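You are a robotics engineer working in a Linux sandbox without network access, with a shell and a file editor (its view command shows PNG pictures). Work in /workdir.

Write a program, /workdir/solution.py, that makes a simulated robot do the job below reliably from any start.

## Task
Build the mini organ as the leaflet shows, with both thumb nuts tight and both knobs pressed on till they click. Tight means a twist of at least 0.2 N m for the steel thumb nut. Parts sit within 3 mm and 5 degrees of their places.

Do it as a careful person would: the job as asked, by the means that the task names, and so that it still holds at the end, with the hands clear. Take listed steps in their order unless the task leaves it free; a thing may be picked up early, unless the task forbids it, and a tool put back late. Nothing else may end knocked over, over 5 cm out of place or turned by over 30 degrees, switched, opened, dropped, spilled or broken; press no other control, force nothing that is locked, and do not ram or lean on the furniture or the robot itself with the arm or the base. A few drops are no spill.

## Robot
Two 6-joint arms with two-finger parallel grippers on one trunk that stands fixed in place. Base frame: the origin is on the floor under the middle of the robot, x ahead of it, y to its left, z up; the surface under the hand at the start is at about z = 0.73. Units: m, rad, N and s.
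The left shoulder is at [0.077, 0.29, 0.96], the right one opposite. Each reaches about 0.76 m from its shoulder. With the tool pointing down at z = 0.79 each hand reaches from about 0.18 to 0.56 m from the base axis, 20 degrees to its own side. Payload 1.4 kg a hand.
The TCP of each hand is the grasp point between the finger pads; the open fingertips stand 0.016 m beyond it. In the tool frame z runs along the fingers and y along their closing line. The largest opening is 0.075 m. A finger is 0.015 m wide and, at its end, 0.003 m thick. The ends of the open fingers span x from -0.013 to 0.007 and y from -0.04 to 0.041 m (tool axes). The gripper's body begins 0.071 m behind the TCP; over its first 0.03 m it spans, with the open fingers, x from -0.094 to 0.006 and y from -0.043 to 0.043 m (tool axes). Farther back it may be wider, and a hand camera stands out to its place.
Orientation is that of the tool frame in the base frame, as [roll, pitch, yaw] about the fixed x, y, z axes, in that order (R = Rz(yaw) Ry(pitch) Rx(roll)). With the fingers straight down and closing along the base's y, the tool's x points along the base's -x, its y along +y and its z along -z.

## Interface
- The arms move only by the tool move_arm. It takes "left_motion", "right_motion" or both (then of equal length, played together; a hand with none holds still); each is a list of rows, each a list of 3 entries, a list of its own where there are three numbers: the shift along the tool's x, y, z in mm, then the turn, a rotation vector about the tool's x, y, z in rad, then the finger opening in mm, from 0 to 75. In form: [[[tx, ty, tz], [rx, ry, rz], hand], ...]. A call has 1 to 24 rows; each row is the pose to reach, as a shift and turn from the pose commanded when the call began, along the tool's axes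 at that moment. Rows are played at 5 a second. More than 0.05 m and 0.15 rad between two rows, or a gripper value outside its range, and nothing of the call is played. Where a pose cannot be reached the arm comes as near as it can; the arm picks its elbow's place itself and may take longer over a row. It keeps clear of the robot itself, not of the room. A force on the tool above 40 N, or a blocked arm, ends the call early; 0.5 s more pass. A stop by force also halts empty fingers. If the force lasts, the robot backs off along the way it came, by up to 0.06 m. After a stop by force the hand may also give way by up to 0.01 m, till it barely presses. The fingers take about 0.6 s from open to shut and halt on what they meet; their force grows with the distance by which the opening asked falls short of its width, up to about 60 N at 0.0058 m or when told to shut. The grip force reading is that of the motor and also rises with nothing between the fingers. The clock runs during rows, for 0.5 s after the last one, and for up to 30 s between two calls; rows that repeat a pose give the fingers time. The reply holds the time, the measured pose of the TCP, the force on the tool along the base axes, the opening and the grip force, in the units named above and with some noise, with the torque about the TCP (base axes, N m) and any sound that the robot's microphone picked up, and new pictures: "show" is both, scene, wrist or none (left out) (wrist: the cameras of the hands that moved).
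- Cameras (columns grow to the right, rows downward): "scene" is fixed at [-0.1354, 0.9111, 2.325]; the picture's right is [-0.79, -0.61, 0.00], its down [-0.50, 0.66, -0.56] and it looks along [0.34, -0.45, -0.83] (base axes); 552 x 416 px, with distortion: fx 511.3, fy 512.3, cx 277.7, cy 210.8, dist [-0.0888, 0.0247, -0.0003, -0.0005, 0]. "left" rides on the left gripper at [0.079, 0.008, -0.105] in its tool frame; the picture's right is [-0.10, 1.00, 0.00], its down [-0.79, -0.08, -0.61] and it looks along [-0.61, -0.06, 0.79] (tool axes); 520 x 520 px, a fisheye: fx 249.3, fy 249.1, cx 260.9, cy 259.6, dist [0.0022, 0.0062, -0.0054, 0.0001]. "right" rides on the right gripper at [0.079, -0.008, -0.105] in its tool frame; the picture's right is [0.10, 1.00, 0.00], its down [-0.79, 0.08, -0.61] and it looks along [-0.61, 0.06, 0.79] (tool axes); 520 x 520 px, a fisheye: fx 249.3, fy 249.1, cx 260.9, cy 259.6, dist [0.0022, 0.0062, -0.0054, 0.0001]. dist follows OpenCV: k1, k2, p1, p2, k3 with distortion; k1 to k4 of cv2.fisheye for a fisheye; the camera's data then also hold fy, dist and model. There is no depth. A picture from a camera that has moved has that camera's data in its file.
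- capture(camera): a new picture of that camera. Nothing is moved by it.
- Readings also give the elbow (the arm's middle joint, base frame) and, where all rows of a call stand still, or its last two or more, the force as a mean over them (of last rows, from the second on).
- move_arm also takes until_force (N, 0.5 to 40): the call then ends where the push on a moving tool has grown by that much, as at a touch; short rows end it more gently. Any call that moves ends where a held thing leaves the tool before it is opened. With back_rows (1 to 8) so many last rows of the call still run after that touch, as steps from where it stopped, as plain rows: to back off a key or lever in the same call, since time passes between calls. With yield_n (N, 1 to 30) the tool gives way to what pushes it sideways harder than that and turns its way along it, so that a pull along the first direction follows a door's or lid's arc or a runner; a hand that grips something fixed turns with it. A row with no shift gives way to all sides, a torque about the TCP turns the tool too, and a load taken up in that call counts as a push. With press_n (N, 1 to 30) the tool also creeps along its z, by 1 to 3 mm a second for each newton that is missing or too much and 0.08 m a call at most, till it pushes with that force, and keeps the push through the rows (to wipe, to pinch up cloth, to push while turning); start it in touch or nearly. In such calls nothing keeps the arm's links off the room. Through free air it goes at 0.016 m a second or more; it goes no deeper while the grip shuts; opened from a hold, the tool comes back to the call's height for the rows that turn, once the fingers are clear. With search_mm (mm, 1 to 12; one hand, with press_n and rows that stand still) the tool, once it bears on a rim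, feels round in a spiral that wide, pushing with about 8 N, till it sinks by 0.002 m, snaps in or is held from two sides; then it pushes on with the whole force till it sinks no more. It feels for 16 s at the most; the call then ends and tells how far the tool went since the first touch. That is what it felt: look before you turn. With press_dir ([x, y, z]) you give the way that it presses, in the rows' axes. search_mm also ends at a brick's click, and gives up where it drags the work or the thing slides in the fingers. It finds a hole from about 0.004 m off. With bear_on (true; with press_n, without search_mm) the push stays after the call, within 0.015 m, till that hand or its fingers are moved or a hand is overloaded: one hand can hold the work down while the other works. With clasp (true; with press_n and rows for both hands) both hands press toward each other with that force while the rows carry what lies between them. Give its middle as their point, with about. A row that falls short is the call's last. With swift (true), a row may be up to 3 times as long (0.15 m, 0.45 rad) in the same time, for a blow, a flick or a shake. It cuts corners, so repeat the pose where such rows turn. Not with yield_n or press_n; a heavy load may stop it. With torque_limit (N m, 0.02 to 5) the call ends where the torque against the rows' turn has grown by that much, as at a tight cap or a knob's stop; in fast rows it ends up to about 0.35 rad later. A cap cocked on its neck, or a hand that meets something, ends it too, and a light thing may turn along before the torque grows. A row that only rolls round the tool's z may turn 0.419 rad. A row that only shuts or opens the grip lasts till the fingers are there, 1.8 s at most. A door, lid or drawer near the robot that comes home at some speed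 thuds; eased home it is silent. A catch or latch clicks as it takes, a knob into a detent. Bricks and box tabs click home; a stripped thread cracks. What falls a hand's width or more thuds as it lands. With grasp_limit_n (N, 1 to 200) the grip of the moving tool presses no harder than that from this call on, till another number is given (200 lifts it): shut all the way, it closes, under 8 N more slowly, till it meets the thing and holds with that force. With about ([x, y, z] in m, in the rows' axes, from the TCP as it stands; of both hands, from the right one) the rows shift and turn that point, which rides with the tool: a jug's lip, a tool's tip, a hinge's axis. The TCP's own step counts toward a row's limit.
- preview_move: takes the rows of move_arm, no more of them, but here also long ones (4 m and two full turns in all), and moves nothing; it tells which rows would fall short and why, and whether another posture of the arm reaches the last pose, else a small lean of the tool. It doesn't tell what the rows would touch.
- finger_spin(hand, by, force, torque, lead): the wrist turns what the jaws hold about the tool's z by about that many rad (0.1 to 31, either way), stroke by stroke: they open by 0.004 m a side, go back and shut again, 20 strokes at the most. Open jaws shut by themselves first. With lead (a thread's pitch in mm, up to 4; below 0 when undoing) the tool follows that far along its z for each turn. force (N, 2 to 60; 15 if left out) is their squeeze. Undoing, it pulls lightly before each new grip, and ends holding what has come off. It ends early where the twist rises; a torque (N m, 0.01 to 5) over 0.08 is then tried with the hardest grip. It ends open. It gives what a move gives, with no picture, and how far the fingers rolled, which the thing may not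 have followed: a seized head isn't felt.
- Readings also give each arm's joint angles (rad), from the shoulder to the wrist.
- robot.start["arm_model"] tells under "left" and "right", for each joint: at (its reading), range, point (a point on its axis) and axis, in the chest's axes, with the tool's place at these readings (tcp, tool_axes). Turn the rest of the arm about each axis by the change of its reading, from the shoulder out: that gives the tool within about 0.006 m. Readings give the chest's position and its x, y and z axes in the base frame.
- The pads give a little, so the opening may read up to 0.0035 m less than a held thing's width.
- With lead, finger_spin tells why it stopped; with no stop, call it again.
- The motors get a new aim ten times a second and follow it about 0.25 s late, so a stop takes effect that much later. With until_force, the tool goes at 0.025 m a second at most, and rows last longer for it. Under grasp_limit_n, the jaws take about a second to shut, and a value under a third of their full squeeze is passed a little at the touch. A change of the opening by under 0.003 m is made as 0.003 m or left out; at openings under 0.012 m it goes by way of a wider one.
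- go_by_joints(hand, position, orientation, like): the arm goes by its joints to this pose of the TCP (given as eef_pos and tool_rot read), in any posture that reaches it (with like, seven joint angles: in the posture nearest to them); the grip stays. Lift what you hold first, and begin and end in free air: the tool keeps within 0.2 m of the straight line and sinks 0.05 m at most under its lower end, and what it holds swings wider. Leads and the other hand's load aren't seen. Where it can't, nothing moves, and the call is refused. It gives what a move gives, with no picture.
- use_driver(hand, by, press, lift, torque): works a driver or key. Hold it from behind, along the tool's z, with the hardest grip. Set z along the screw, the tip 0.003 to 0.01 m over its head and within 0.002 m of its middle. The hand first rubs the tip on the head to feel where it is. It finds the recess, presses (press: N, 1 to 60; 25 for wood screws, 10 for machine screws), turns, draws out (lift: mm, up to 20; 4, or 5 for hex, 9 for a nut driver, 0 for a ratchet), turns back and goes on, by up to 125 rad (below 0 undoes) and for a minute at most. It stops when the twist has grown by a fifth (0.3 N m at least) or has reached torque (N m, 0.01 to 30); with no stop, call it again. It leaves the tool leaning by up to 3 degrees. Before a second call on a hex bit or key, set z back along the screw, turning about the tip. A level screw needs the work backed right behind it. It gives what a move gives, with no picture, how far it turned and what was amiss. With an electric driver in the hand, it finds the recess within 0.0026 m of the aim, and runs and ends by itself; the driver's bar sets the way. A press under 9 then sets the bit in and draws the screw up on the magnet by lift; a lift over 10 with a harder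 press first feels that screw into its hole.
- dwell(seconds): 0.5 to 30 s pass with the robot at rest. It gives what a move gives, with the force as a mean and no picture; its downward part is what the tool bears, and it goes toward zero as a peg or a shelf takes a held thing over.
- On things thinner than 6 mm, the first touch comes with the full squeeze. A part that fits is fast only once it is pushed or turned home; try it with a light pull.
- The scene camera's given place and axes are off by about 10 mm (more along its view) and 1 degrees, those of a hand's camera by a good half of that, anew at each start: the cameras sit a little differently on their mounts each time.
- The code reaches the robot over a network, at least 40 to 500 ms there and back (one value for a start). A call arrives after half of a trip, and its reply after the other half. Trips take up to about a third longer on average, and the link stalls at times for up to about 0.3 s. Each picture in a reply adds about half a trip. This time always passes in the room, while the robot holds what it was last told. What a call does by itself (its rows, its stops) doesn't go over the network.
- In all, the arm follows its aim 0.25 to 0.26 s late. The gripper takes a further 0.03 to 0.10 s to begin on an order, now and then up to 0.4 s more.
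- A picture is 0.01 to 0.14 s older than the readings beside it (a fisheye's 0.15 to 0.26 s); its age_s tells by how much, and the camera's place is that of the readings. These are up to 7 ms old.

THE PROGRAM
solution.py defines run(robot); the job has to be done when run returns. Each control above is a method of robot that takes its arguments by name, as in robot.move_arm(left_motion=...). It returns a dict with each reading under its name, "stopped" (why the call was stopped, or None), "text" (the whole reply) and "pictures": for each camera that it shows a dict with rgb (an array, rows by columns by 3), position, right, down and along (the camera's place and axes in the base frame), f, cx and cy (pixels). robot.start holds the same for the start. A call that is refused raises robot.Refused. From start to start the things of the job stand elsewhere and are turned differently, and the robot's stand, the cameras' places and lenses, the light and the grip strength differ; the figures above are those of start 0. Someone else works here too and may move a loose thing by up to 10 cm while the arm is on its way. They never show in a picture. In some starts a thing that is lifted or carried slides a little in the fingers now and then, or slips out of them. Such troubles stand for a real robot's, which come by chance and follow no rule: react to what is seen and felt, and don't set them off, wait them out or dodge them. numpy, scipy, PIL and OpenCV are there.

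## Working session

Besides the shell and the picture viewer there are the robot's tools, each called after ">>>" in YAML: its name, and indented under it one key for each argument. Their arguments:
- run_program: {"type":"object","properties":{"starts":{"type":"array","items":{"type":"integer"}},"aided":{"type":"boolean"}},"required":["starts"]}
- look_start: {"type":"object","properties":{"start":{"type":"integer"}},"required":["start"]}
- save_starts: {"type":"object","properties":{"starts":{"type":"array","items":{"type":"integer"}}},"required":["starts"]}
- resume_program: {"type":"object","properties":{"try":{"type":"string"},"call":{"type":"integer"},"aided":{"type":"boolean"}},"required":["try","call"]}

Start 0 reads:
t: 0.0
left_eef_pos: [0.3087, 0.1256, 1.0016]
left_tool_rot: [-3.136, -0.002, 3.138]
left_contact_force: [-0.3, 0.5, 0.0]
left_wrist_torque: [0.0, 0.02, 0.01]
left_finger_gap: 0.0751
left_grip_force: 0.0
left_joint angles: [0.536, 0.265, 0.0, 1.438, 1.436, 1.566, 0.534]
left_elbow: [0.137, 0.2539, 1.215]
right_eef_pos: [0.2831, -0.1773, 1.0142]
right_tool_rot: [3.138, -0.001, 3.138]
right_contact_force: [-0.3, -1.0, 0.1]
right_wrist_torque: [-0.05, 0.02, 0.0]
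right_finger_gap: 0.0751
right_grip_force: 0.1
right_joint angles: [0.428, 0.091, 0.0, 1.595, 1.456, 1.567, 0.431]
right_elbow: [0.1, -0.282, 1.2231]
chest position: [0.0001, -0.0, 0.9601]
chest axes: [[1.0, -0.0004, 0.0], [0.0004, 1.0, 0.0], [0.0, 0.0, 1.0]]
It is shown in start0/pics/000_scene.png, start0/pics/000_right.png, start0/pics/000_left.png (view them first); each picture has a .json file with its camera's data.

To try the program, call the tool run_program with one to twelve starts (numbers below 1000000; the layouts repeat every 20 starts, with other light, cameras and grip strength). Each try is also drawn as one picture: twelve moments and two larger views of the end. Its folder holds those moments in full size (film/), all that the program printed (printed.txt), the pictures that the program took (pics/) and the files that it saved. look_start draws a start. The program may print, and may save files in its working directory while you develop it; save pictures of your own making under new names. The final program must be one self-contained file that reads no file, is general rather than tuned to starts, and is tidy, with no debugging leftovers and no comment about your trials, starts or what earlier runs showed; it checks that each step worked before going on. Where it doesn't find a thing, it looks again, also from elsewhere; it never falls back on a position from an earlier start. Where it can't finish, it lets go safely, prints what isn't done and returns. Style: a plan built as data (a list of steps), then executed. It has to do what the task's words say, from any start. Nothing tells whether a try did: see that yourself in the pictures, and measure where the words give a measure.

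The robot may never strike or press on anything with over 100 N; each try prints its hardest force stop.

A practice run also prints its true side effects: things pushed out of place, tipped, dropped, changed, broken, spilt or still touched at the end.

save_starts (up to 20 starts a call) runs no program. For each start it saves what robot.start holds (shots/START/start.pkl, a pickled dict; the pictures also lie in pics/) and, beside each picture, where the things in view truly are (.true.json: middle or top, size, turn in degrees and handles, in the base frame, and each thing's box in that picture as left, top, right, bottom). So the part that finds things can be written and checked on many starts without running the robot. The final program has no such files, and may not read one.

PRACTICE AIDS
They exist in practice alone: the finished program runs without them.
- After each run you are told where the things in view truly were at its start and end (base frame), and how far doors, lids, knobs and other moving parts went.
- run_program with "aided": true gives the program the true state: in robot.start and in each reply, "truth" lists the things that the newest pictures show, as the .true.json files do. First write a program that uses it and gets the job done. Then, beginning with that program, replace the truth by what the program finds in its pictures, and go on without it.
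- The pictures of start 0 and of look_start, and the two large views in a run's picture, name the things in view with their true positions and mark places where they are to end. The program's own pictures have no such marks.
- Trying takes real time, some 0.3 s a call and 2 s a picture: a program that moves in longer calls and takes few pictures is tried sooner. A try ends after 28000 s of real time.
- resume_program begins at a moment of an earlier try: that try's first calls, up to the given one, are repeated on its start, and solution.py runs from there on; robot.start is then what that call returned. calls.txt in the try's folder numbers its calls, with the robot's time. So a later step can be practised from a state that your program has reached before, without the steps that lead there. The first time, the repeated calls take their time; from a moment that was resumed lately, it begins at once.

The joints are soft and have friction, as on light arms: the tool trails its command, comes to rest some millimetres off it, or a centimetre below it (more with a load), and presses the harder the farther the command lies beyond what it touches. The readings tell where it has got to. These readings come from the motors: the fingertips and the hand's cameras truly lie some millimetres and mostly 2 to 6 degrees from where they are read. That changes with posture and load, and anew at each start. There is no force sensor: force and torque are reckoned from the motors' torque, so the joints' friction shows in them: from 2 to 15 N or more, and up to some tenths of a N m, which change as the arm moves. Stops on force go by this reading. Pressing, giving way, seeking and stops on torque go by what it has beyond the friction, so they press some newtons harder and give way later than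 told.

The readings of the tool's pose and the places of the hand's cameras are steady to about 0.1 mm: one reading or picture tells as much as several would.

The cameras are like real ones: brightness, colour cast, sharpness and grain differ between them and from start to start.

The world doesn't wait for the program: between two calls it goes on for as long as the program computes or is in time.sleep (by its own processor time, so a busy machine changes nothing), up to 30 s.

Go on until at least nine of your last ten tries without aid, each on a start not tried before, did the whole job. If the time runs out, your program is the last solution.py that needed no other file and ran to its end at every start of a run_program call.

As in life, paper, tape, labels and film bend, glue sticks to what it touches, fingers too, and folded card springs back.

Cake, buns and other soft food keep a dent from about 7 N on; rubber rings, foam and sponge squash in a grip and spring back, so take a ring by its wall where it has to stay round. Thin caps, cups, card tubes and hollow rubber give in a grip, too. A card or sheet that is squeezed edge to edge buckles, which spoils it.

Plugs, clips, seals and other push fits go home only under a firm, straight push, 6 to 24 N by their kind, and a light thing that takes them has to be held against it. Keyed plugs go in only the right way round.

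```bash
cd /workdir; ls -laR . | head -50; cat start0/pics/*.json; nproc; free -g; python3 -c "import cv2, numpy, scipy; print(cv2.__version__, numpy.__version__, scipy.__version__)"
```

```text
.:
total 16
drwxr-xr-x  4 agent agent 4096 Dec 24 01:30 .
drwxr-xr-x 22 root  root  4096 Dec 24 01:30 ..
drwxr-xr-x  2 agent agent 4096 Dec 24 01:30 pics
drwxr-xr-x  3 agent agent 4096 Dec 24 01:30 start0

./pics:
total 8
drwxr-xr-x 2 agent agent 4096 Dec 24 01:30 .
drwxr-xr-x 4 agent agent 4096 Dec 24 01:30 ..

./start0:
total 12
drwxr-xr-x 3 agent agent 4096 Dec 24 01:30 .
drwxr-xr-x 4 agent agent 4096 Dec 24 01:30 ..
drwxr-xr-x 2 agent agent 4096 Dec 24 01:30 pics

./start0/pics:
total 1148
drwxr-xr-x 2 agent agent   4096 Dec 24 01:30 .
drwxr-xr-x 3 agent agent   4096 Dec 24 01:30 ..
-rw-r--r-- 1 agent agent    275 Jan  1  1970 000_left.json
-rw-r--r-- 1 agent agent 354656 Jan  1  1970 000_left.png
-rw-r--r-- 1 agent agent    273 Jan  1  1970 000_right.json
-rw-r--r-- 1 agent agent 390446 Jan  1  1970 000_right.png
-rw-r--r-- 1 agent agent    279 Jan  1  1970 000_scene.json
-rw-r--r-- 1 agent agent 404466 Jan  1  1970 000_scene.png
{"position": [0.2296, 0.1338, 1.1066], "right": [0.1007, 0.9949, -0.005], "down": [0.7881, -0.0767, 0.6108], "along": [0.6073, -0.0654, -0.7917], "f": 249.3, "cx": 260.9, "cy": 259.6, "fy": 249.1, "dist": [0.0022, 0.0062, -0.0054, 0.0001], "model": "fisheye", "age_s": 0.205}{"position": [0.2042, -0.185, 1.1187], "right": [-0.0929, 0.9957, 0.0036], "down": [0.7888, 0.0713, 0.6105], "along": [0.6076, 0.0595, -0.7921], "f": 249.3, "cx": 260.9, "cy": 259.6, "fy": 249.1, "dist": [0.0022, 0.0062, -0.0054, 0.0001], "model": "fisheye", "age_s": 0.21}{"position": [-0.1354, 0.9111, 2.325], "right": [-0.7942, -0.6076, 0.0], "down": [-0.5027, 0.6571, -0.5616],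 "along": [0.3413, -0.4461, -0.8274], "f": 511.3, "cx": 277.7, "cy": 210.8, "fy": 512.3, "dist": [-0.0888, 0.0247, -0.0003, -0.0005, 0], "model": "radial", "age_s": 0.108}2
               total        used        free      shared  buff/cache   available
Mem:               3           0           3           0           0           3
Swap:              0           0           0
4.12.0 2.3.5 1.16.1
```

View /workdir/start0/pics/000_scene.png

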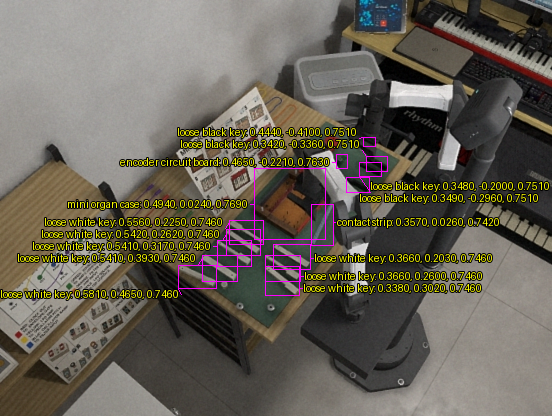

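View /workdir/start0/pics/000_right.png

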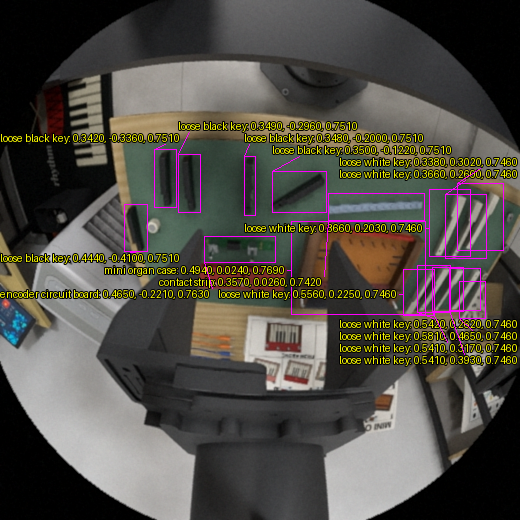

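View /workdir/start0/pics/000_left.png

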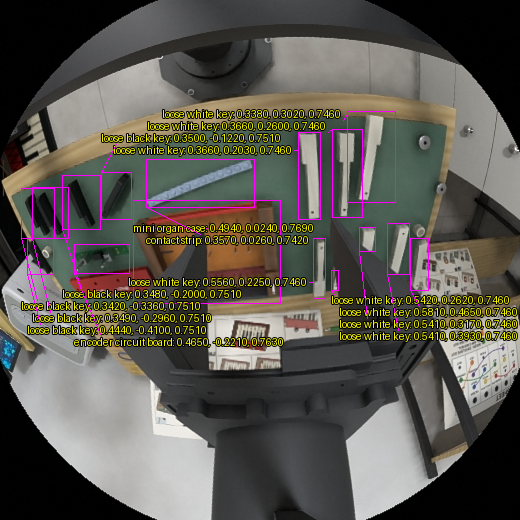

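>>> save_starts:
  starts: [0,1,2,3,4,5,6,7,8,9,10,11,12,13,14,15,16,17,18,19]

```text
shots/0: start.pkl, pics/000_scene.true.json, pics/000_right.true.json, pics/000_left.true.json
shots/1: start.pkl, pics/000_scene.true.json, pics/000_right.true.json, pics/000_left.true.json
shots/2: start.pkl, pics/000_scene.true.json, pics/000_right.true.json, pics/000_left.true.json
shots/3: start.pkl, pics/000_scene.true.json, pics/000_right.true.json, pics/000_left.true.json
shots/4: start.pkl, pics/000_scene.true.json, pics/000_right.true.json, pics/000_left.true.json
shots/5: start.pkl, pics/000_scene.true.json, pics/000_right.true.json, pics/000_left.true.json
shots/6: start.pkl, pics/000_scene.true.json, pics/000_right.true.json, pics/000_left.true.json
shots/7: start.pkl, pics/000_scene.true.json, pics/000_right.true.json, pics/000_left.true.json
shots/8: start.pkl, pics/000_scene.true.json, pics/000_right.true.json, pics/000_left.true.json
shots/9: start.pkl, pics/000_scene.true.json, pics/000_right.true.json, pics/000_left.true.json
shots/10: start.pkl, pics/000_scene.true.json, pics/000_right.true.json, pics/000_left.true.json
shots/11: start.pkl, pics/000_scene.true.json, pics/000_right.true.json, pics/000_left.true.json
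shots/12: start.pkl, pics/000_scene.true.json, pics/000_right.true.json, pics/000_left.true.json
shots/13: start.pkl, pics/000_scene.true.json, pics/000_right.true.json, pics/000_left.true.json
shots/14: start.pkl, pics/000_scene.true.json, pics/000_right.true.json, pics/000_left.true.json
shots/15: start.pkl, pics/000_scene.true.json, pics/000_right.true.json, pics/000_left.true.json
shots/16: start.pkl, pics/000_scene.true.json, pics/000_right.true.json, pics/000_left.true.json
shots/17: start.pkl, pics/000_scene.true.json, pics/000_right.true.json, pics/000_left.true.json
shots/18: start.pkl, pics/000_scene.true.json, pics/000_right.true.json, pics/000_left.true.json
shots/19: start.pkl, pics/000_scene.true.json, pics/000_right.true.json, pics/000_left.true.json
```

>>> look_start:
  start: 1

```text
t: 0.0
left_eef_pos: [0.3083, 0.1312, 1.0143]
left_tool_rot: [-3.14, 0.007, 3.14]
left_contact_force: [0.7, -0.3, -0.4]
left_wrist_torque: [-0.02, 0.01, 0.01]
left_finger_gap: 0.075
left_grip_force: 0.3
left_joint angles: [0.525, 0.257, 0.0, 1.398, 1.482, 1.573, 0.524]
left_elbow: [0.1353, 0.2559, 1.2149]
right_eef_pos: [0.2565, -0.0917, 1.0061]
right_tool_rot: [3.138, 0.0, 3.141]
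right_contact_force: [-0.4, 0.1, -0.3]
right_wrist_torque: [0.01, -0.01, 0.0]
right_finger_gap: 0.075
right_grip_force: 0.1
right_joint angles: [0.712, 0.18, 0.0, 1.527, 1.435, 1.567, 0.714]
right_elbow: [0.111, -0.256, 1.2199]
chest position: [-0.0001, 0.0001, 0.9599]
chest axes: [[1.0, -0.0004, 0.0], [0.0004, 1.0, 0.0], [0.0, 0.0, 1.0]]
pictures: runs/002_start1/pics/000_scene.png, runs/002_start1/pics/000_right.png, runs/002_start1/pics/000_left.png
```

```bash
cd /workdir; ls -la shots/0 shots/0/pics; for c in scene left right; do echo $c; python3 -c "
import json
d=json.load(open('shots/0/pics/000_$c.true.json'))
if isinstance(d,list):
  for x in d: print(x)
else:
  for k,v in d.items():
    if isinstance(v,list):
      print(k)
      for x in v: print('  ',x)
    else: print(k,v)
"; done
python3 -c "
import pickle
d=pickle.load(open('shots/0/start.pkl','rb'))
for k,v in d.items():
  if k=='pictures':
    for c,p in v.items(): print(c,{a:(b if a!='rgb' else b.shape) for a,b in p.items()})
  else: print(k,repr(v))
"
```

```text
shots/0:
total 2276
drwxr-xr-x  3 agent agent    4096 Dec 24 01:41 .
drwxr-xr-x 22 agent agent    4096 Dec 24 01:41 ..
drwxr-xr-x  2 agent agent    4096 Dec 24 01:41 pics
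-rw-r--r--  1 agent agent 2316285 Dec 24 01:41 start.pkl

shots/0/pics:
total 1132
drwxr-xr-x 2 agent agent   4096 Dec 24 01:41 .
drwxr-xr-x 3 agent agent   4096 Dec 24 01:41 ..
-rw-r--r-- 1 agent agent    275 Jan  1  1970 000_left.json
-rw-r--r-- 1 agent agent 340775 Jan  1  1970 000_left.png
-rw-r--r-- 1 agent agent   2843 Jan  1  1970 000_left.true.json
-rw-r--r-- 1 agent agent    273 Jan  1  1970 000_right.json
-rw-r--r-- 1 agent agent 377678 Jan  1  1970 000_right.png
-rw-r--r-- 1 agent agent   2851 Jan  1  1970 000_right.true.json
-rw-r--r-- 1 agent agent    279 Jan  1  1970 000_scene.json
-rw-r--r-- 1 agent agent 398816 Jan  1  1970 000_scene.png
-rw-r--r-- 1 agent agent   2822 Jan  1  1970 000_scene.true.json
scene
time_s 0.0
things
   {'name': 'mini organ case', 'centre': [0.494, 0.024, 0.769], 'size': [0.236, 0.184, 0.062], 'yaw': -89.0, 'tilt': 0, 'foot_top_z': [0.738, 0.8], 'box': [254, 168, 325, 239]}
   {'name': 'loose white key', 'centre': [0.542, 0.262, 0.746], 'size': [0.022, 0.14, 0.016], 'yaw': -90.0, 'tilt': 0, 'foot_top_z': [0.738, 0.754], 'box': [226, 229, 260, 255]}
   {'name': 'loose white key', 'centre': [0.366, 0.26, 0.746], 'size': [0.022, 0.14, 0.016], 'yaw': -89.0, 'tilt': 0, 'foot_top_z': [0.738, 0.754], 'box': [265, 255, 300, 281]}
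   {'name': 'loose white key', 'centre': [0.581, 0.465, 0.746], 'size': [0.022, 0.14, 0.016], 'yaw': -78.0, 'tilt': 0, 'foot_top_z': [0.738, 0.754], 'box': [178, 265, 216, 288]}
   {'name': 'loose white key', 'centre': [0.366, 0.203, 0.746], 'size': [0.022, 0.14, 0.016], 'yaw': -88.0, 'tilt': 0, 'foot_top_z': [0.738, 0.754], 'box': [273, 244, 310, 269]}
   {'name': 'loose white key', 'centre': [0.541, 0.317, 0.746], 'size': [0.022, 0.14, 0.016], 'yaw': -88.0, 'tilt': 0, 'foot_top_z': [0.738, 0.754], 'box': [217, 240, 251, 266]}
   {'name': 'loose white key', 'centre': [0.556, 0.225, 0.746], 'size': [0.022, 0.14, 0.016], 'yaw': 91.0, 'tilt': 0, 'foot_top_z': [0.738, 0.754], 'box': [229, 220, 263, 244]}
   {'name': 'loose white key', 'centre': [0.338, 0.302, 0.746], 'size': [0.022, 0.14, 0.016], 'yaw': -94.0, 'tilt': 0, 'foot_top_z': [0.738, 0.754], 'box': [265, 266, 299, 295]}
   {'name': 'loose white key', 'centre': [0.541, 0.393, 0.746], 'size': [0.022, 0.14, 0.016], 'yaw': 92.0, 'tilt': 0, 'foot_top_z': [0.738, 0.754], 'box': [202, 255, 237, 281]}
   {'name': 'loose black key', 'centre': [0.35, -0.122, 0.751], 'size': [0.011, 0.094, 0.027], 'yaw': -139.0, 'tilt': 0, 'foot_top_z': [0.738, 0.765]}
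   {'name': 'loose black key', 'centre': [0.348, -0.2, 0.751], 'size': [0.011, 0.094, 0.027], 'yaw': -88.0, 'tilt': 0, 'foot_top_z': [0.738, 0.765], 'box': [346, 177, 369, 192]}
   {'name': 'loose black key', 'centre': [0.342, -0.336, 0.751], 'size': [0.011, 0.094, 0.027], 'yaw': -92.0, 'tilt': 0, 'foot_top_z': [0.738, 0.765], 'box': [366, 156, 387, 171]}
   {'name': 'loose black key', 'centre': [0.349, -0.296, 0.751], 'size': [0.011, 0.094, 0.027], 'yaw': -87.0, 'tilt': 0, 'foot_top_z': [0.738, 0.765], 'box': [359, 162, 381, 176]}
   {'name': 'loose black key', 'centre': [0.444, -0.41, 0.751], 'size': [0.011, 0.094, 0.027], 'yaw': -89.0, 'tilt': 0, 'foot_top_z': [0.738, 0.765], 'box': [363, 137, 375, 146]}
   {'name': 'contact strip', 'centre': [0.357, 0.026, 0.742], 'size': [0.185, 0.014, 0.008], 'yaw': -77.0, 'tilt': 0, 'foot_top_z': [0.738, 0.746], 'box': [311, 204, 333, 245]}
   {'name': 'encoder circuit board', 'centre': [0.465, -0.221, 0.763], 'size': [0.15, 0.022, 0.05], 'yaw': -89.0, 'tilt': 0, 'foot_top_z': [0.738, 0.788], 'box': [336, 154, 347, 168]}
left
time_s 0.0
things
   {'name': 'mini organ case', 'centre': [0.494, 0.024, 0.769], 'size': [0.236, 0.184, 0.062], 'yaw': -89.0, 'tilt': 0, 'foot_top_z': [0.738, 0.8], 'box': [133, 200, 280, 303]}
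   {'name': 'loose white key', 'centre': [0.542, 0.262, 0.746], 'size': [0.022, 0.14, 0.016], 'yaw': -90.0, 'tilt': 0, 'foot_top_z': [0.738, 0.754], 'box': [331, 270, 338, 290]}
   {'name': 'loose white key', 'centre': [0.366, 0.26, 0.746], 'size': [0.022, 0.14, 0.016], 'yaw': -89.0, 'tilt': 0, 'foot_top_z': [0.738, 0.754], 'box': [332, 129, 362, 217]}
   {'name': 'loose white key', 'centre': [0.581, 0.465, 0.746], 'size': [0.022, 0.14, 0.016], 'yaw': -78.0, 'tilt': 0, 'foot_top_z': [0.738, 0.754], 'box': [410, 238, 428, 290]}
   {'name': 'loose white key', 'centre': [0.366, 0.203, 0.746], 'size': [0.022, 0.14, 0.016], 'yaw': -88.0, 'tilt': 0, 'foot_top_z': [0.738, 0.754], 'box': [298, 132, 320, 219]}
   {'name': 'loose white key', 'centre': [0.541, 0.317, 0.746], 'size': [0.022, 0.14, 0.016], 'yaw': -88.0, 'tilt': 0, 'foot_top_z': [0.738, 0.754], 'box': [359, 227, 375, 251]}
   {'name': 'loose white key', 'centre': [0.556, 0.225, 0.746], 'size': [0.022, 0.14, 0.016], 'yaw': 91.0, 'tilt': 0, 'foot_top_z': [0.738, 0.754], 'box': [313, 238, 325, 298]}
   {'name': 'loose white key', 'centre': [0.338, 0.302, 0.746], 'size': [0.022, 0.14, 0.016], 'yaw': -94.0, 'tilt': 0, 'foot_top_z': [0.738, 0.754], 'box': [347, 111, 395, 202]}
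   {'name': 'loose white key', 'centre': [0.541, 0.393, 0.746], 'size': [0.022, 0.14, 0.016], 'yaw': 92.0, 'tilt': 0, 'foot_top_z': [0.738, 0.754], 'box': [387, 223, 409, 274]}
   {'name': 'loose black key', 'centre': [0.35, -0.122, 0.751], 'size': [0.011, 0.094, 0.027], 'yaw': -139.0, 'tilt': 0, 'foot_top_z': [0.738, 0.765], 'box': [101, 172, 131, 219]}
   {'name': 'loose black key', 'centre': [0.348, -0.2, 0.751], 'size': [0.011, 0.094, 0.027], 'yaw': -88.0, 'tilt': 0, 'foot_top_z': [0.738, 0.765], 'box': [62, 175, 100, 229]}
   {'name': 'loose black key', 'centre': [0.342, -0.336, 0.751], 'size': [0.011, 0.094, 0.027], 'yaw': -92.0, 'tilt': 0, 'foot_top_z': [0.738, 0.765], 'box': [21, 188, 54, 238]}
   {'name': 'loose black key', 'centre': [0.349, -0.296, 0.751], 'size': [0.011, 0.094, 0.027], 'yaw': -87.0, 'tilt': 0, 'foot_top_z': [0.738, 0.765], 'box': [32, 187, 68, 238]}
   {'name': 'loose black key', 'centre': [0.444, -0.41, 0.751], 'size': [0.011, 0.094, 0.027], 'yaw': -89.0, 'tilt': 0, 'foot_top_z': [0.738, 0.765], 'box': [27, 238, 53, 274]}
   {'name': 'contact strip', 'centre': [0.357, 0.026, 0.742], 'size': [0.185, 0.014, 0.008], 'yaw': -77.0, 'tilt': 0, 'foot_top_z': [0.738, 0.746], 'box': [146, 159, 254, 207]}
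   {'name': 'encoder circuit board', 'centre': [0.465, -0.221, 0.763], 'size': [0.15, 0.022, 0.05], 'yaw': -89.0, 'tilt': 0, 'foot_top_z': [0.738, 0.788], 'box': [74, 244, 129, 273]}
right
time_s 0.0
things
   {'name': 'mini organ case', 'centre': [0.494, 0.024, 0.769], 'size': [0.236, 0.184, 0.062], 'yaw': -89.0, 'tilt': 0, 'foot_top_z': [0.738, 0.8], 'box': [291, 221, 425, 314]}
   {'name': 'loose white key', 'centre': [0.542, 0.262, 0.746], 'size': [0.022, 0.14, 0.016], 'yaw': -90.0, 'tilt': 0, 'foot_top_z': [0.738, 0.754], 'box': [417, 265, 450, 312]}
   {'name': 'loose white key', 'centre': [0.366, 0.26, 0.746], 'size': [0.022, 0.14, 0.016], 'yaw': -89.0, 'tilt': 0, 'foot_top_z': [0.738, 0.754], 'box': [445, 194, 486, 258]}
   {'name': 'loose white key', 'centre': [0.581, 0.465, 0.746], 'size': [0.022, 0.14, 0.016], 'yaw': -78.0, 'tilt': 0, 'foot_top_z': [0.738, 0.754], 'box': [459, 281, 485, 318]}
   {'name': 'loose white key', 'centre': [0.366, 0.203, 0.746], 'size': [0.022, 0.14, 0.016], 'yaw': -88.0, 'tilt': 0, 'foot_top_z': [0.738, 0.754], 'box': [429, 189, 470, 256]}
   {'name': 'loose white key', 'centre': [0.541, 0.317, 0.746], 'size': [0.022, 0.14, 0.016], 'yaw': -88.0, 'tilt': 0, 'foot_top_z': [0.738, 0.754], 'box': [432, 267, 463, 311]}
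   {'name': 'loose white key', 'centre': [0.556, 0.225, 0.746], 'size': [0.022, 0.14, 0.016], 'yaw': 91.0, 'tilt': 0, 'foot_top_z': [0.738, 0.754], 'box': [403, 269, 434, 315]}
   {'name': 'loose white key', 'centre': [0.338, 0.302, 0.746], 'size': [0.022, 0.14, 0.016], 'yaw': -94.0, 'tilt': 0, 'foot_top_z': [0.738, 0.754], 'box': [457, 183, 503, 250]}
   {'name': 'loose white key', 'centre': [0.541, 0.393, 0.746], 'size': [0.022, 0.14, 0.016], 'yaw': 92.0, 'tilt': 0, 'foot_top_z': [0.738, 0.754], 'box': [449, 268, 480, 310]}
   {'name': 'loose black key', 'centre': [0.35, -0.122, 0.751], 'size': [0.011, 0.094, 0.027], 'yaw': -139.0, 'tilt': 0, 'foot_top_z': [0.738, 0.765], 'box': [272, 171, 326, 212]}
   {'name': 'loose black key', 'centre': [0.348, -0.2, 0.751], 'size': [0.011, 0.094, 0.027], 'yaw': -88.0, 'tilt': 0, 'foot_top_z': [0.738, 0.765], 'box': [244, 156, 255, 215]}
   {'name': 'loose black key', 'centre': [0.342, -0.336, 0.751], 'size': [0.011, 0.094, 0.027], 'yaw': -92.0, 'tilt': 0, 'foot_top_z': [0.738, 0.765], 'box': [154, 149, 176, 207]}
   {'name': 'loose black key', 'centre': [0.349, -0.296, 0.751], 'size': [0.011, 0.094, 0.027], 'yaw': -87.0, 'tilt': 0, 'foot_top_z': [0.738, 0.765], 'box': [178, 154, 200, 212]}
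   {'name': 'loose black key', 'centre': [0.444, -0.41, 0.751], 'size': [0.011, 0.094, 0.027], 'yaw': -89.0, 'tilt': 0, 'foot_top_z': [0.738, 0.765], 'box': [124, 204, 147, 251]}
   {'name': 'contact strip', 'centre': [0.357, 0.026, 0.742], 'size': [0.185, 0.014, 0.008], 'yaw': -77.0, 'tilt': 0, 'foot_top_z': [0.738, 0.746], 'box': [328, 193, 424, 220]}
   {'name': 'encoder circuit board', 'centre': [0.465, -0.221, 0.763], 'size': [0.15, 0.022, 0.05], 'yaw': -89.0, 'tilt': 0, 'foot_top_z': [0.738, 0.788], 'box': [204, 236, 275, 262]}
stopped None
text 't: 0.0\nleft_eef_pos: [0.3087, 0.1256, 1.0016]\nleft_tool_rot: [-3.136, -0.002, 3.138]\nleft_contact_force: [-0.3, 0.5, 0.0]\nleft_wrist_torque: [0.0, 0.02, 0.01]\nleft_finger_gap: 0.0751\nleft_grip_force: 0.0\nleft_joint angles: [0.536, 0.265, 0.0, 1.438, 1.436, 1.566, 0.534]\nleft_elbow: [0.137, 0.2539, 1.215]\nright_eef_pos: [0.2831, -0.1773, 1.0142]\nright_tool_rot: [3.138, -0.001, 3.138]\nright_contact_force: [-0.3, -1.0, 0.1]\nright_wrist_torque: [-0.05, 0.02, 0.0]\nright_finger_gap: 0.0751\nright_grip_force: 0.1\nright_joint angles: [0.428, 0.091, 0.0, 1.595, 1.456, 1.567, 0.431]\nright_elbow: [0.1, -0.282, 1.2231]\nchest position: [0.0001, -0.0, 0.9601]\nchest axes: [[1.0, -0.0004, 0.0], [0.0004, 1.0, 0.0], [0.0, 0.0, 1.0]]'
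t 0.0
left_eef_pos [0.3087, 0.1256, 1.0016]
left_tool_rot [-3.136, -0.002, 3.138]
left_contact_force [-0.3, 0.5, 0.0]
left_wrist_torque [0.0, 0.02, 0.01]
left_finger_gap 0.0751
left_grip_force 0.0
left_joint angles [0.536, 0.265, 0.0, 1.438, 1.436, 1.566, 0.534]
left_elbow [0.137, 0.2539, 1.215]
right_eef_pos [0.2831, -0.1773, 1.0142]
right_tool_rot [3.138, -0.001, 3.138]
right_contact_force [-0.3, -1.0, 0.1]
right_wrist_torque [-0.05, 0.02, 0.0]
right_finger_gap 0.0751
right_grip_force 0.1
right_joint angles [0.428, 0.091, 0.0, 1.595, 1.456, 1.567, 0.431]
right_elbow [0.1, -0.282, 1.2231]
chest position [0.0001, -0.0, 0.9601]
chest axes [[1.0, -0.0004, 0.0], [0.0004, 1.0, 0.0], [0.0, 0.0, 1.0]]
scene {'position': array([-0.1354,  0.9111,  2.325 ]), 'right': array([-0.7942, -0.6076,  0.    ]), 'down': array([-0.5027,  0.6571, -0.5616]), 'along': array([ 0.3413, -0.4461, -0.8274]), 'f': 511.3, 'cx': 277.7, 'cy': 210.8, 'fy': 512.3, 'dist': array([-0.0888,  0.0247, -0.0003, -0.0005,  0.    ]), 'model': 'radial', 'age_s': 0.108, 'rgb': (416, 552, 3)}
right {'position': array([ 0.2042, -0.185 ,  1.1187]), 'right': array([-0.0929,  0.9957,  0.0036]), 'down': array([0.7888, 0.0713, 0.6105]), 'along': array([ 0.6076,  0.0595, -0.7921]), 'f': 249.3, 'cx': 260.9, 'cy': 259.6, 'fy': 249.1, 'dist': array([ 0.0022,  0.0062, -0.0054,  0.0001]), 'model': 'fisheye', 'age_s': 0.21, 'rgb': (520, 520, 3)}
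left {'position': array([0.2296, 0.1338, 1.1066]), 'right': array([ 0.1007,  0.9949, -0.005 ]), 'down': array([ 0.7881, -0.0767,  0.6108]), 'along': array([ 0.6073, -0.0654, -0.7917]), 'f': 249.3, 'cx': 260.9, 'cy': 259.6, 'fy': 249.1, 'dist': array([ 0.0022,  0.0062, -0.0054,  0.0001]), 'model': 'fisheye', 'age_s': 0.205, 'rgb': (520, 520, 3)}
arm_model {'left': {'at': [0.53564, 0.26599, 0.0, 1.4378, 1.43658, 1.56608, 0.53337], 'range': [[-2.58309, 3.01942], [-1.53589, 2.05949], [0.0, 0.0], [0.03491, 3.05433], [-1.53589, 1.53589], [0.03491, 3.10669], [-2.05949, 2.05949]], 'point': [[0.06, 0.3, -0.0409], [0.0772, 0.2898, 0.0], [0.0772, 0.2898, 0.0], [0.1369, 0.2544, 0.2547], [0.3525, 0.1264, 0.2817], [0.3866, 0.1062, 0.2078], [0.3526, 0.1262, 0.1724]], 'axis': [[0.0, 0.0, -1.0], [0.5104, 0.86, 0.0], [0.0, 0.0, 0.0], [0.5104, 0.86, 0.0], [0.5104, 0.86, 0.0], [0.86, -0.5104, 0.0013], [0.0013, 0.0047, 1.0]], 'slides': [False, False, False, False, False, False, False], 'tcp': [0.3084, 0.1256, 0.0415], 'tool_axes': [[-1.0, 0.0022, 0.0012], [0.0022, 1.0, -0.0047], [-0.0013, -0.0047, -1.0]]}, 'right': {'at': [0.4283, 0.09006, 0.0, 1.59506, 1.4563, 1.56713, 0.43197], 'range': [[-2.58309, 3.01942], [-1.53589, 2.05949], [0.0, 0.0], [0.03491, 3.05433], [-1.53589, 1.53589], [0.03491, 3.10669], [-2.05949, 2.05949]], 'point': [[0.06, -0.3, -0.0409], [0.0782, -0.2917, 0.0], [0.0782, -0.2917, 0.0], [0.0998, -0.2818, 0.2629], [0.3274, -0.1779, 0.2946], [0.3634, -0.1615, 0.2206], [0.3274, -0.1778, 0.1853]], 'axis': [[0.0, 0.0, 1.0], [-0.4153, 0.9097, 0.0], [0.0, 0.0, 0.0], [-0.4153, 0.9097, 0.0], [-0.4153, 0.9097, 0.0], [-0.9097, -0.4153, -0.0003], [-0.0013, 0.0035, -1.0]], 'slides': [False, False, False, False, False, False, False], 'tcp': [0.2832, -0.1772, 0.0544], 'tool_axes': [[-1.0,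 0.0037, 0.0013], [0.0037, 1.0, 0.0034], [-0.0013, 0.0035, -1.0]]}}
```

View /workdir/runs/002_start1/pics/000_scene.png

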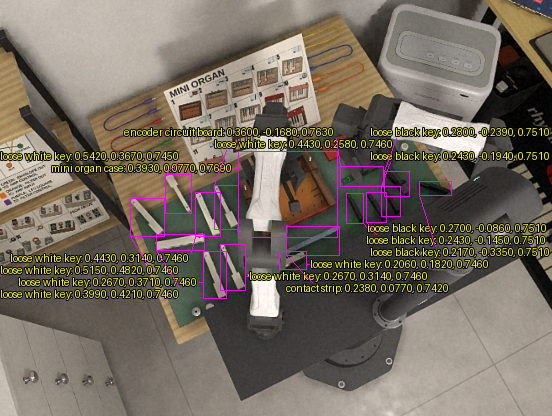

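```bash
cd /workdir; mkdir -p dev/v; cat > dev/mont.py <<'E'
import cv2,numpy as np,sys
def mont(ims,n,out,sc=1):
    ims=[cv2.imread(i) if isinstance(i,str) else i for i in ims]
    h=max(i.shape[0] for i in ims);w=max(i.shape[1] for i in ims)
    r=(len(ims)+n-1)//n
    M=np.zeros((r*h,n*w,3),np.uint8)
    for k,i in enumerate(ims):
        M[k//n*h:k//n*h+i.shape[0],k%n*w:k%n*w+i.shape[1]]=i
    if sc!=1: M=cv2.resize(M,None,fx=sc,fy=sc,interpolation=cv2.INTER_CUBIC if sc>1 else cv2.INTER_AREA)
    cv2.imwrite(out,M)
if __name__=='__main__':
    mont(sys.argv[4:],int(sys.argv[2]),sys.argv[1],float(sys.argv[3]))
E
python3 dev/mont.py dev/v/a.png 3 1 shots/{2,3,4,5,6,7,8,9,10}/pics/000_scene.png
python3 dev/mont.py dev/v/b.png 3 1 shots/{11,12,13,14,15,16,17,18,19}/pics/000_scene.png
python3 - <<'E'
import json
for s in range(20):
    T={}
    for c in ['scene','left','right']:
        for x in json.load(open(f'shots/{s}/pics/000_{c}.true.json'))['things']:
            T[(x['name'],tuple(x.get('centre',x.get('top',[]))))]=x
    print(s,len(T))
    for k,x in sorted(T.items()):
        if 'key' not in k[0]: print('   ',{a:b for a,b in x.items() if a!='box'})
E
```

```text
0 16
    {'name': 'contact strip', 'centre': [0.357, 0.026, 0.742], 'size': [0.185, 0.014, 0.008], 'yaw': -77.0, 'tilt': 0, 'foot_top_z': [0.738, 0.746]}
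    {'name': 'encoder circuit board', 'centre': [0.465, -0.221, 0.763], 'size': [0.15, 0.022, 0.05], 'yaw': -89.0, 'tilt': 0, 'foot_top_z': [0.738, 0.788]}
    {'name': 'mini organ case', 'centre': [0.494, 0.024, 0.769], 'size': [0.236, 0.184, 0.062], 'yaw': -89.0, 'tilt': 0, 'foot_top_z': [0.738, 0.8]}
1 16
    {'name': 'contact strip', 'centre': [0.238, 0.077, 0.742], 'size': [0.185, 0.014, 0.008], 'yaw': -90.0, 'tilt': 0, 'foot_top_z': [0.738, 0.746]}
    {'name': 'encoder circuit board', 'centre': [0.36, -0.168, 0.763], 'size': [0.15, 0.022, 0.05], 'yaw': -90.0, 'tilt': 0, 'foot_top_z': [0.738, 0.788]}
    {'name': 'mini organ case', 'centre': [0.393, 0.077, 0.769], 'size': [0.236, 0.184, 0.062], 'yaw': -90.0, 'tilt': 0, 'foot_top_z': [0.738, 0.8]}
2 16
    {'name': 'contact strip', 'centre': [0.383, 0.008, 0.742], 'size': [0.185, 0.014, 0.008], 'yaw': -64.0, 'tilt': 0, 'foot_top_z': [0.738, 0.746]}
    {'name': 'encoder circuit board', 'centre': [0.503, -0.222, 0.763], 'size': [0.15, 0.022, 0.05], 'yaw': -90.0, 'tilt': 0, 'foot_top_z': [0.738, 0.788]}
    {'name': 'mini organ case', 'centre': [0.535, 0.023, 0.769], 'size': [0.236, 0.184, 0.062], 'yaw': -90.0, 'tilt': 0, 'foot_top_z': [0.738, 0.8]}
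3 16
    {'name': 'contact strip', 'centre': [0.38, -0.027, 0.742], 'size': [0.185, 0.014, 0.008], 'yaw': -90.0, 'tilt': 0, 'foot_top_z': [0.738, 0.746]}
    {'name': 'encoder circuit board', 'centre': [0.495, -0.261, 0.763], 'size': [0.15, 0.022, 0.05], 'yaw': -96.0, 'tilt': 0, 'foot_top_z': [0.738, 0.788]}
    {'name': 'mini organ case', 'centre': [0.535, -0.027, 0.769], 'size': [0.236, 0.184, 0.062], 'yaw': -90.0, 'tilt': 0, 'foot_top_z': [0.738, 0.8]}
4 16
    {'name': 'contact strip', 'centre': [0.29, -0.005, 0.742], 'size': [0.185, 0.014, 0.008], 'yaw': -92.0, 'tilt': 0, 'foot_top_z': [0.738, 0.746]}
    {'name': 'encoder circuit board', 'centre': [0.406, -0.276, 0.763], 'size': [0.15, 0.022, 0.05], 'yaw': -90.0, 'tilt': 0, 'foot_top_z': [0.738, 0.788]}
    {'name': 'mini organ case', 'centre': [0.438, -0.031, 0.769], 'size': [0.236, 0.184, 0.062], 'yaw': -90.0, 'tilt': 0, 'foot_top_z': [0.738, 0.8]}
5 16
    {'name': 'contact strip', 'centre': [0.236, 0.018, 0.742], 'size': [0.185, 0.014, 0.008], 'yaw': -73.0, 'tilt': 0, 'foot_top_z': [0.738, 0.746]}
    {'name': 'encoder circuit board', 'centre': [0.357, -0.173, 0.763], 'size': [0.15, 0.022, 0.05], 'yaw': -90.0, 'tilt': 0, 'foot_top_z': [0.738, 0.788]}
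    {'name': 'mini organ case', 'centre': [0.391, 0.071, 0.769], 'size': [0.236, 0.184, 0.062], 'yaw': -90.0, 'tilt': 0, 'foot_top_z': [0.738, 0.8]}
6 16
    {'name': 'contact strip', 'centre': [0.28, -0.077, 0.742], 'size': [0.185, 0.014, 0.008], 'yaw': -90.0, 'tilt': 0, 'foot_top_z': [0.738, 0.746]}
    {'name': 'encoder circuit board', 'centre': [0.403, -0.322, 0.763], 'size': [0.15, 0.022, 0.05], 'yaw': -90.0, 'tilt': 0, 'foot_top_z': [0.738, 0.788]}
    {'name': 'mini organ case', 'centre': [0.435, -0.077, 0.769], 'size': [0.236, 0.184, 0.062], 'yaw': -90.0, 'tilt': 0, 'foot_top_z': [0.738, 0.8]}
7 16
    {'name': 'contact strip', 'centre': [0.272, -0.114, 0.742], 'size': [0.185, 0.014, 0.008], 'yaw': -90.0, 'tilt': 0, 'foot_top_z': [0.738, 0.746]}
    {'name': 'encoder circuit board', 'centre': [0.403, -0.322, 0.763], 'size': [0.15, 0.022, 0.05], 'yaw': -90.0, 'tilt': 0, 'foot_top_z': [0.738, 0.788]}
    {'name': 'mini organ case', 'centre': [0.435, -0.077, 0.769], 'size': [0.236, 0.184, 0.062], 'yaw': -90.0, 'tilt': 0, 'foot_top_z': [0.738, 0.8]}
8 16
    {'name': 'contact strip', 'centre': [0.23, 0.073, 0.742], 'size': [0.185, 0.014, 0.008], 'yaw': -90.0, 'tilt': 0, 'foot_top_z': [0.738, 0.746]}
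    {'name': 'encoder circuit board', 'centre': [0.345, -0.194, 0.763], 'size': [0.15, 0.022, 0.05], 'yaw': 103.0, 'tilt': 0, 'foot_top_z': [0.738, 0.788]}
    {'name': 'mini organ case', 'centre': [0.385, 0.073, 0.769], 'size': [0.236, 0.184, 0.062], 'yaw': -90.0, 'tilt': 0, 'foot_top_z': [0.738, 0.8]}
9 16
    {'name': 'contact strip', 'centre': [0.24, -0.009, 0.742], 'size': [0.185, 0.014, 0.008], 'yaw': 94.0, 'tilt': 0, 'foot_top_z': [0.738, 0.746]}
    {'name': 'encoder circuit board', 'centre': [0.368, -0.176, 0.763], 'size': [0.15, 0.022, 0.05], 'yaw': -90.0, 'tilt': 0, 'foot_top_z': [0.738, 0.788]}
    {'name': 'mini organ case', 'centre': [0.399, 0.069, 0.769], 'size': [0.236, 0.184, 0.062], 'yaw': -90.0, 'tilt': 0, 'foot_top_z': [0.738, 0.8]}
10 16
    {'name': 'contact strip', 'centre': [0.369, -0.077, 0.742], 'size': [0.185, 0.014, 0.008], 'yaw': 91.0, 'tilt': 0, 'foot_top_z': [0.738, 0.746]}
    {'name': 'encoder circuit board', 'centre': [0.46, -0.234, 0.763], 'size': [0.15, 0.022, 0.05], 'yaw': -82.0, 'tilt': 0, 'foot_top_z': [0.738, 0.788]}
    {'name': 'mini organ case', 'centre': [0.485, -0.027, 0.769], 'size': [0.236, 0.184, 0.062], 'yaw': -90.0, 'tilt': 0, 'foot_top_z': [0.738, 0.8]}
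11 16
    {'name': 'contact strip', 'centre': [0.219, 0.19, 0.742], 'size': [0.185, 0.014, 0.008], 'yaw': -115.0, 'tilt': 0, 'foot_top_z': [0.738, 0.746]}
    {'name': 'encoder circuit board', 'centre': [0.353, -0.122, 0.763], 'size': [0.15, 0.022, 0.05], 'yaw': -90.0, 'tilt': 0, 'foot_top_z': [0.738, 0.788]}
    {'name': 'mini organ case', 'centre': [0.385, 0.123, 0.769], 'size': [0.236, 0.184, 0.062], 'yaw': -90.0, 'tilt': 0, 'foot_top_z': [0.738, 0.8]}
12 16
    {'name': 'contact strip', 'centre': [0.23, 0.023, 0.742], 'size': [0.185, 0.014, 0.008], 'yaw': -90.0, 'tilt': 0, 'foot_top_z': [0.738, 0.746]}
    {'name': 'encoder circuit board', 'centre': [0.342, -0.293, 0.763], 'size': [0.15, 0.022, 0.05], 'yaw': 92.0, 'tilt': 0, 'foot_top_z': [0.738, 0.788]}
    {'name': 'mini organ case', 'centre': [0.385, 0.023, 0.769], 'size': [0.236, 0.184, 0.062], 'yaw': -90.0, 'tilt': 0, 'foot_top_z': [0.738, 0.8]}
13 16
    {'name': 'contact strip', 'centre': [0.28, 0.023, 0.742], 'size': [0.185, 0.014, 0.008], 'yaw': -90.0, 'tilt': 0, 'foot_top_z': [0.738, 0.746]}
    {'name': 'encoder circuit board', 'centre': [0.417, -0.183, 0.763], 'size': [0.15, 0.022, 0.05], 'yaw': -93.0, 'tilt': 0, 'foot_top_z': [0.738, 0.788]}
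    {'name': 'mini organ case', 'centre': [0.435, 0.023, 0.769], 'size': [0.236, 0.184, 0.062], 'yaw': -90.0, 'tilt': 0, 'foot_top_z': [0.738, 0.8]}
14 16
    {'name': 'contact strip', 'centre': [0.231, -0.089, 0.742], 'size': [0.185, 0.014, 0.008], 'yaw': -110.0, 'tilt': 0, 'foot_top_z': [0.738, 0.746]}
    {'name': 'encoder circuit board', 'centre': [0.353, -0.272, 0.763], 'size': [0.15, 0.022, 0.05], 'yaw': -90.0, 'tilt': 0, 'foot_top_z': [0.738, 0.788]}
    {'name': 'mini organ case', 'centre': [0.385, -0.027, 0.769], 'size': [0.236, 0.184, 0.062], 'yaw': -90.0, 'tilt': 0, 'foot_top_z': [0.738, 0.8]}
15 16
    {'name': 'contact strip', 'centre': [0.38, 0.073, 0.742], 'size': [0.185, 0.014, 0.008], 'yaw': -90.0, 'tilt': 0, 'foot_top_z': [0.738, 0.746]}
    {'name': 'encoder circuit board', 'centre': [0.511, -0.164, 0.763], 'size': [0.15, 0.022, 0.05], 'yaw': -100.0, 'tilt': 0, 'foot_top_z': [0.738, 0.788]}
    {'name': 'mini organ case', 'centre': [0.535, 0.073, 0.769], 'size': [0.236, 0.184, 0.062], 'yaw': -90.0, 'tilt': 0, 'foot_top_z': [0.738, 0.8]}
16 16
    {'name': 'contact strip', 'centre': [0.224, -0.044, 0.742], 'size': [0.185, 0.014, 0.008], 'yaw': -81.0, 'tilt': 0, 'foot_top_z': [0.738, 0.746]}
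    {'name': 'encoder circuit board', 'centre': [0.325, -0.311, 0.763], 'size': [0.15, 0.022, 0.05], 'yaw': -94.0, 'tilt': 0, 'foot_top_z': [0.738, 0.788]}
    {'name': 'mini organ case', 'centre': [0.397, -0.021, 0.769], 'size': [0.236, 0.184, 0.062], 'yaw': -90.0, 'tilt': 0, 'foot_top_z': [0.738, 0.8]}
17 16
    {'name': 'contact strip', 'centre': [0.311, 0.057, 0.742], 'size': [0.185, 0.014, 0.008], 'yaw': -104.0, 'tilt': 0, 'foot_top_z': [0.738, 0.746]}
    {'name': 'encoder circuit board', 'centre': [0.498, -0.185, 0.763], 'size': [0.15, 0.022, 0.05], 'yaw': -102.0, 'tilt': 0, 'foot_top_z': [0.738, 0.788]}
    {'name': 'mini organ case', 'centre': [0.485, 0.073, 0.769], 'size': [0.236, 0.184, 0.062], 'yaw': -90.0, 'tilt': 0, 'foot_top_z': [0.738, 0.8]}
18 16
    {'name': 'contact strip', 'centre': [0.38, 0.073, 0.742], 'size': [0.185, 0.014, 0.008], 'yaw': -90.0, 'tilt': 0, 'foot_top_z': [0.738, 0.746]}
    {'name': 'encoder circuit board', 'centre': [0.503, -0.172, 0.763], 'size': [0.15, 0.022, 0.05], 'yaw': -90.0, 'tilt': 0, 'foot_top_z': [0.738, 0.788]}
    {'name': 'mini organ case', 'centre': [0.535, 0.073, 0.769], 'size': [0.236, 0.184, 0.062], 'yaw': -90.0, 'tilt': 0, 'foot_top_z': [0.738, 0.8]}
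19 16
    {'name': 'contact strip', 'centre': [0.332, 0.028, 0.742], 'size': [0.185, 0.014, 0.008], 'yaw': -91.0, 'tilt': 0, 'foot_top_z': [0.738, 0.746]}
    {'name': 'encoder circuit board', 'centre': [0.451, -0.219, 0.763], 'size': [0.15, 0.022, 0.05], 'yaw': -91.0, 'tilt': 0, 'foot_top_z': [0.738, 0.788]}
    {'name': 'mini organ case', 'centre': [0.487, 0.026, 0.769], 'size': [0.236, 0.184, 0.062], 'yaw': -91.0, 'tilt': 0, 'foot_top_z': [0.738, 0.8]}
```

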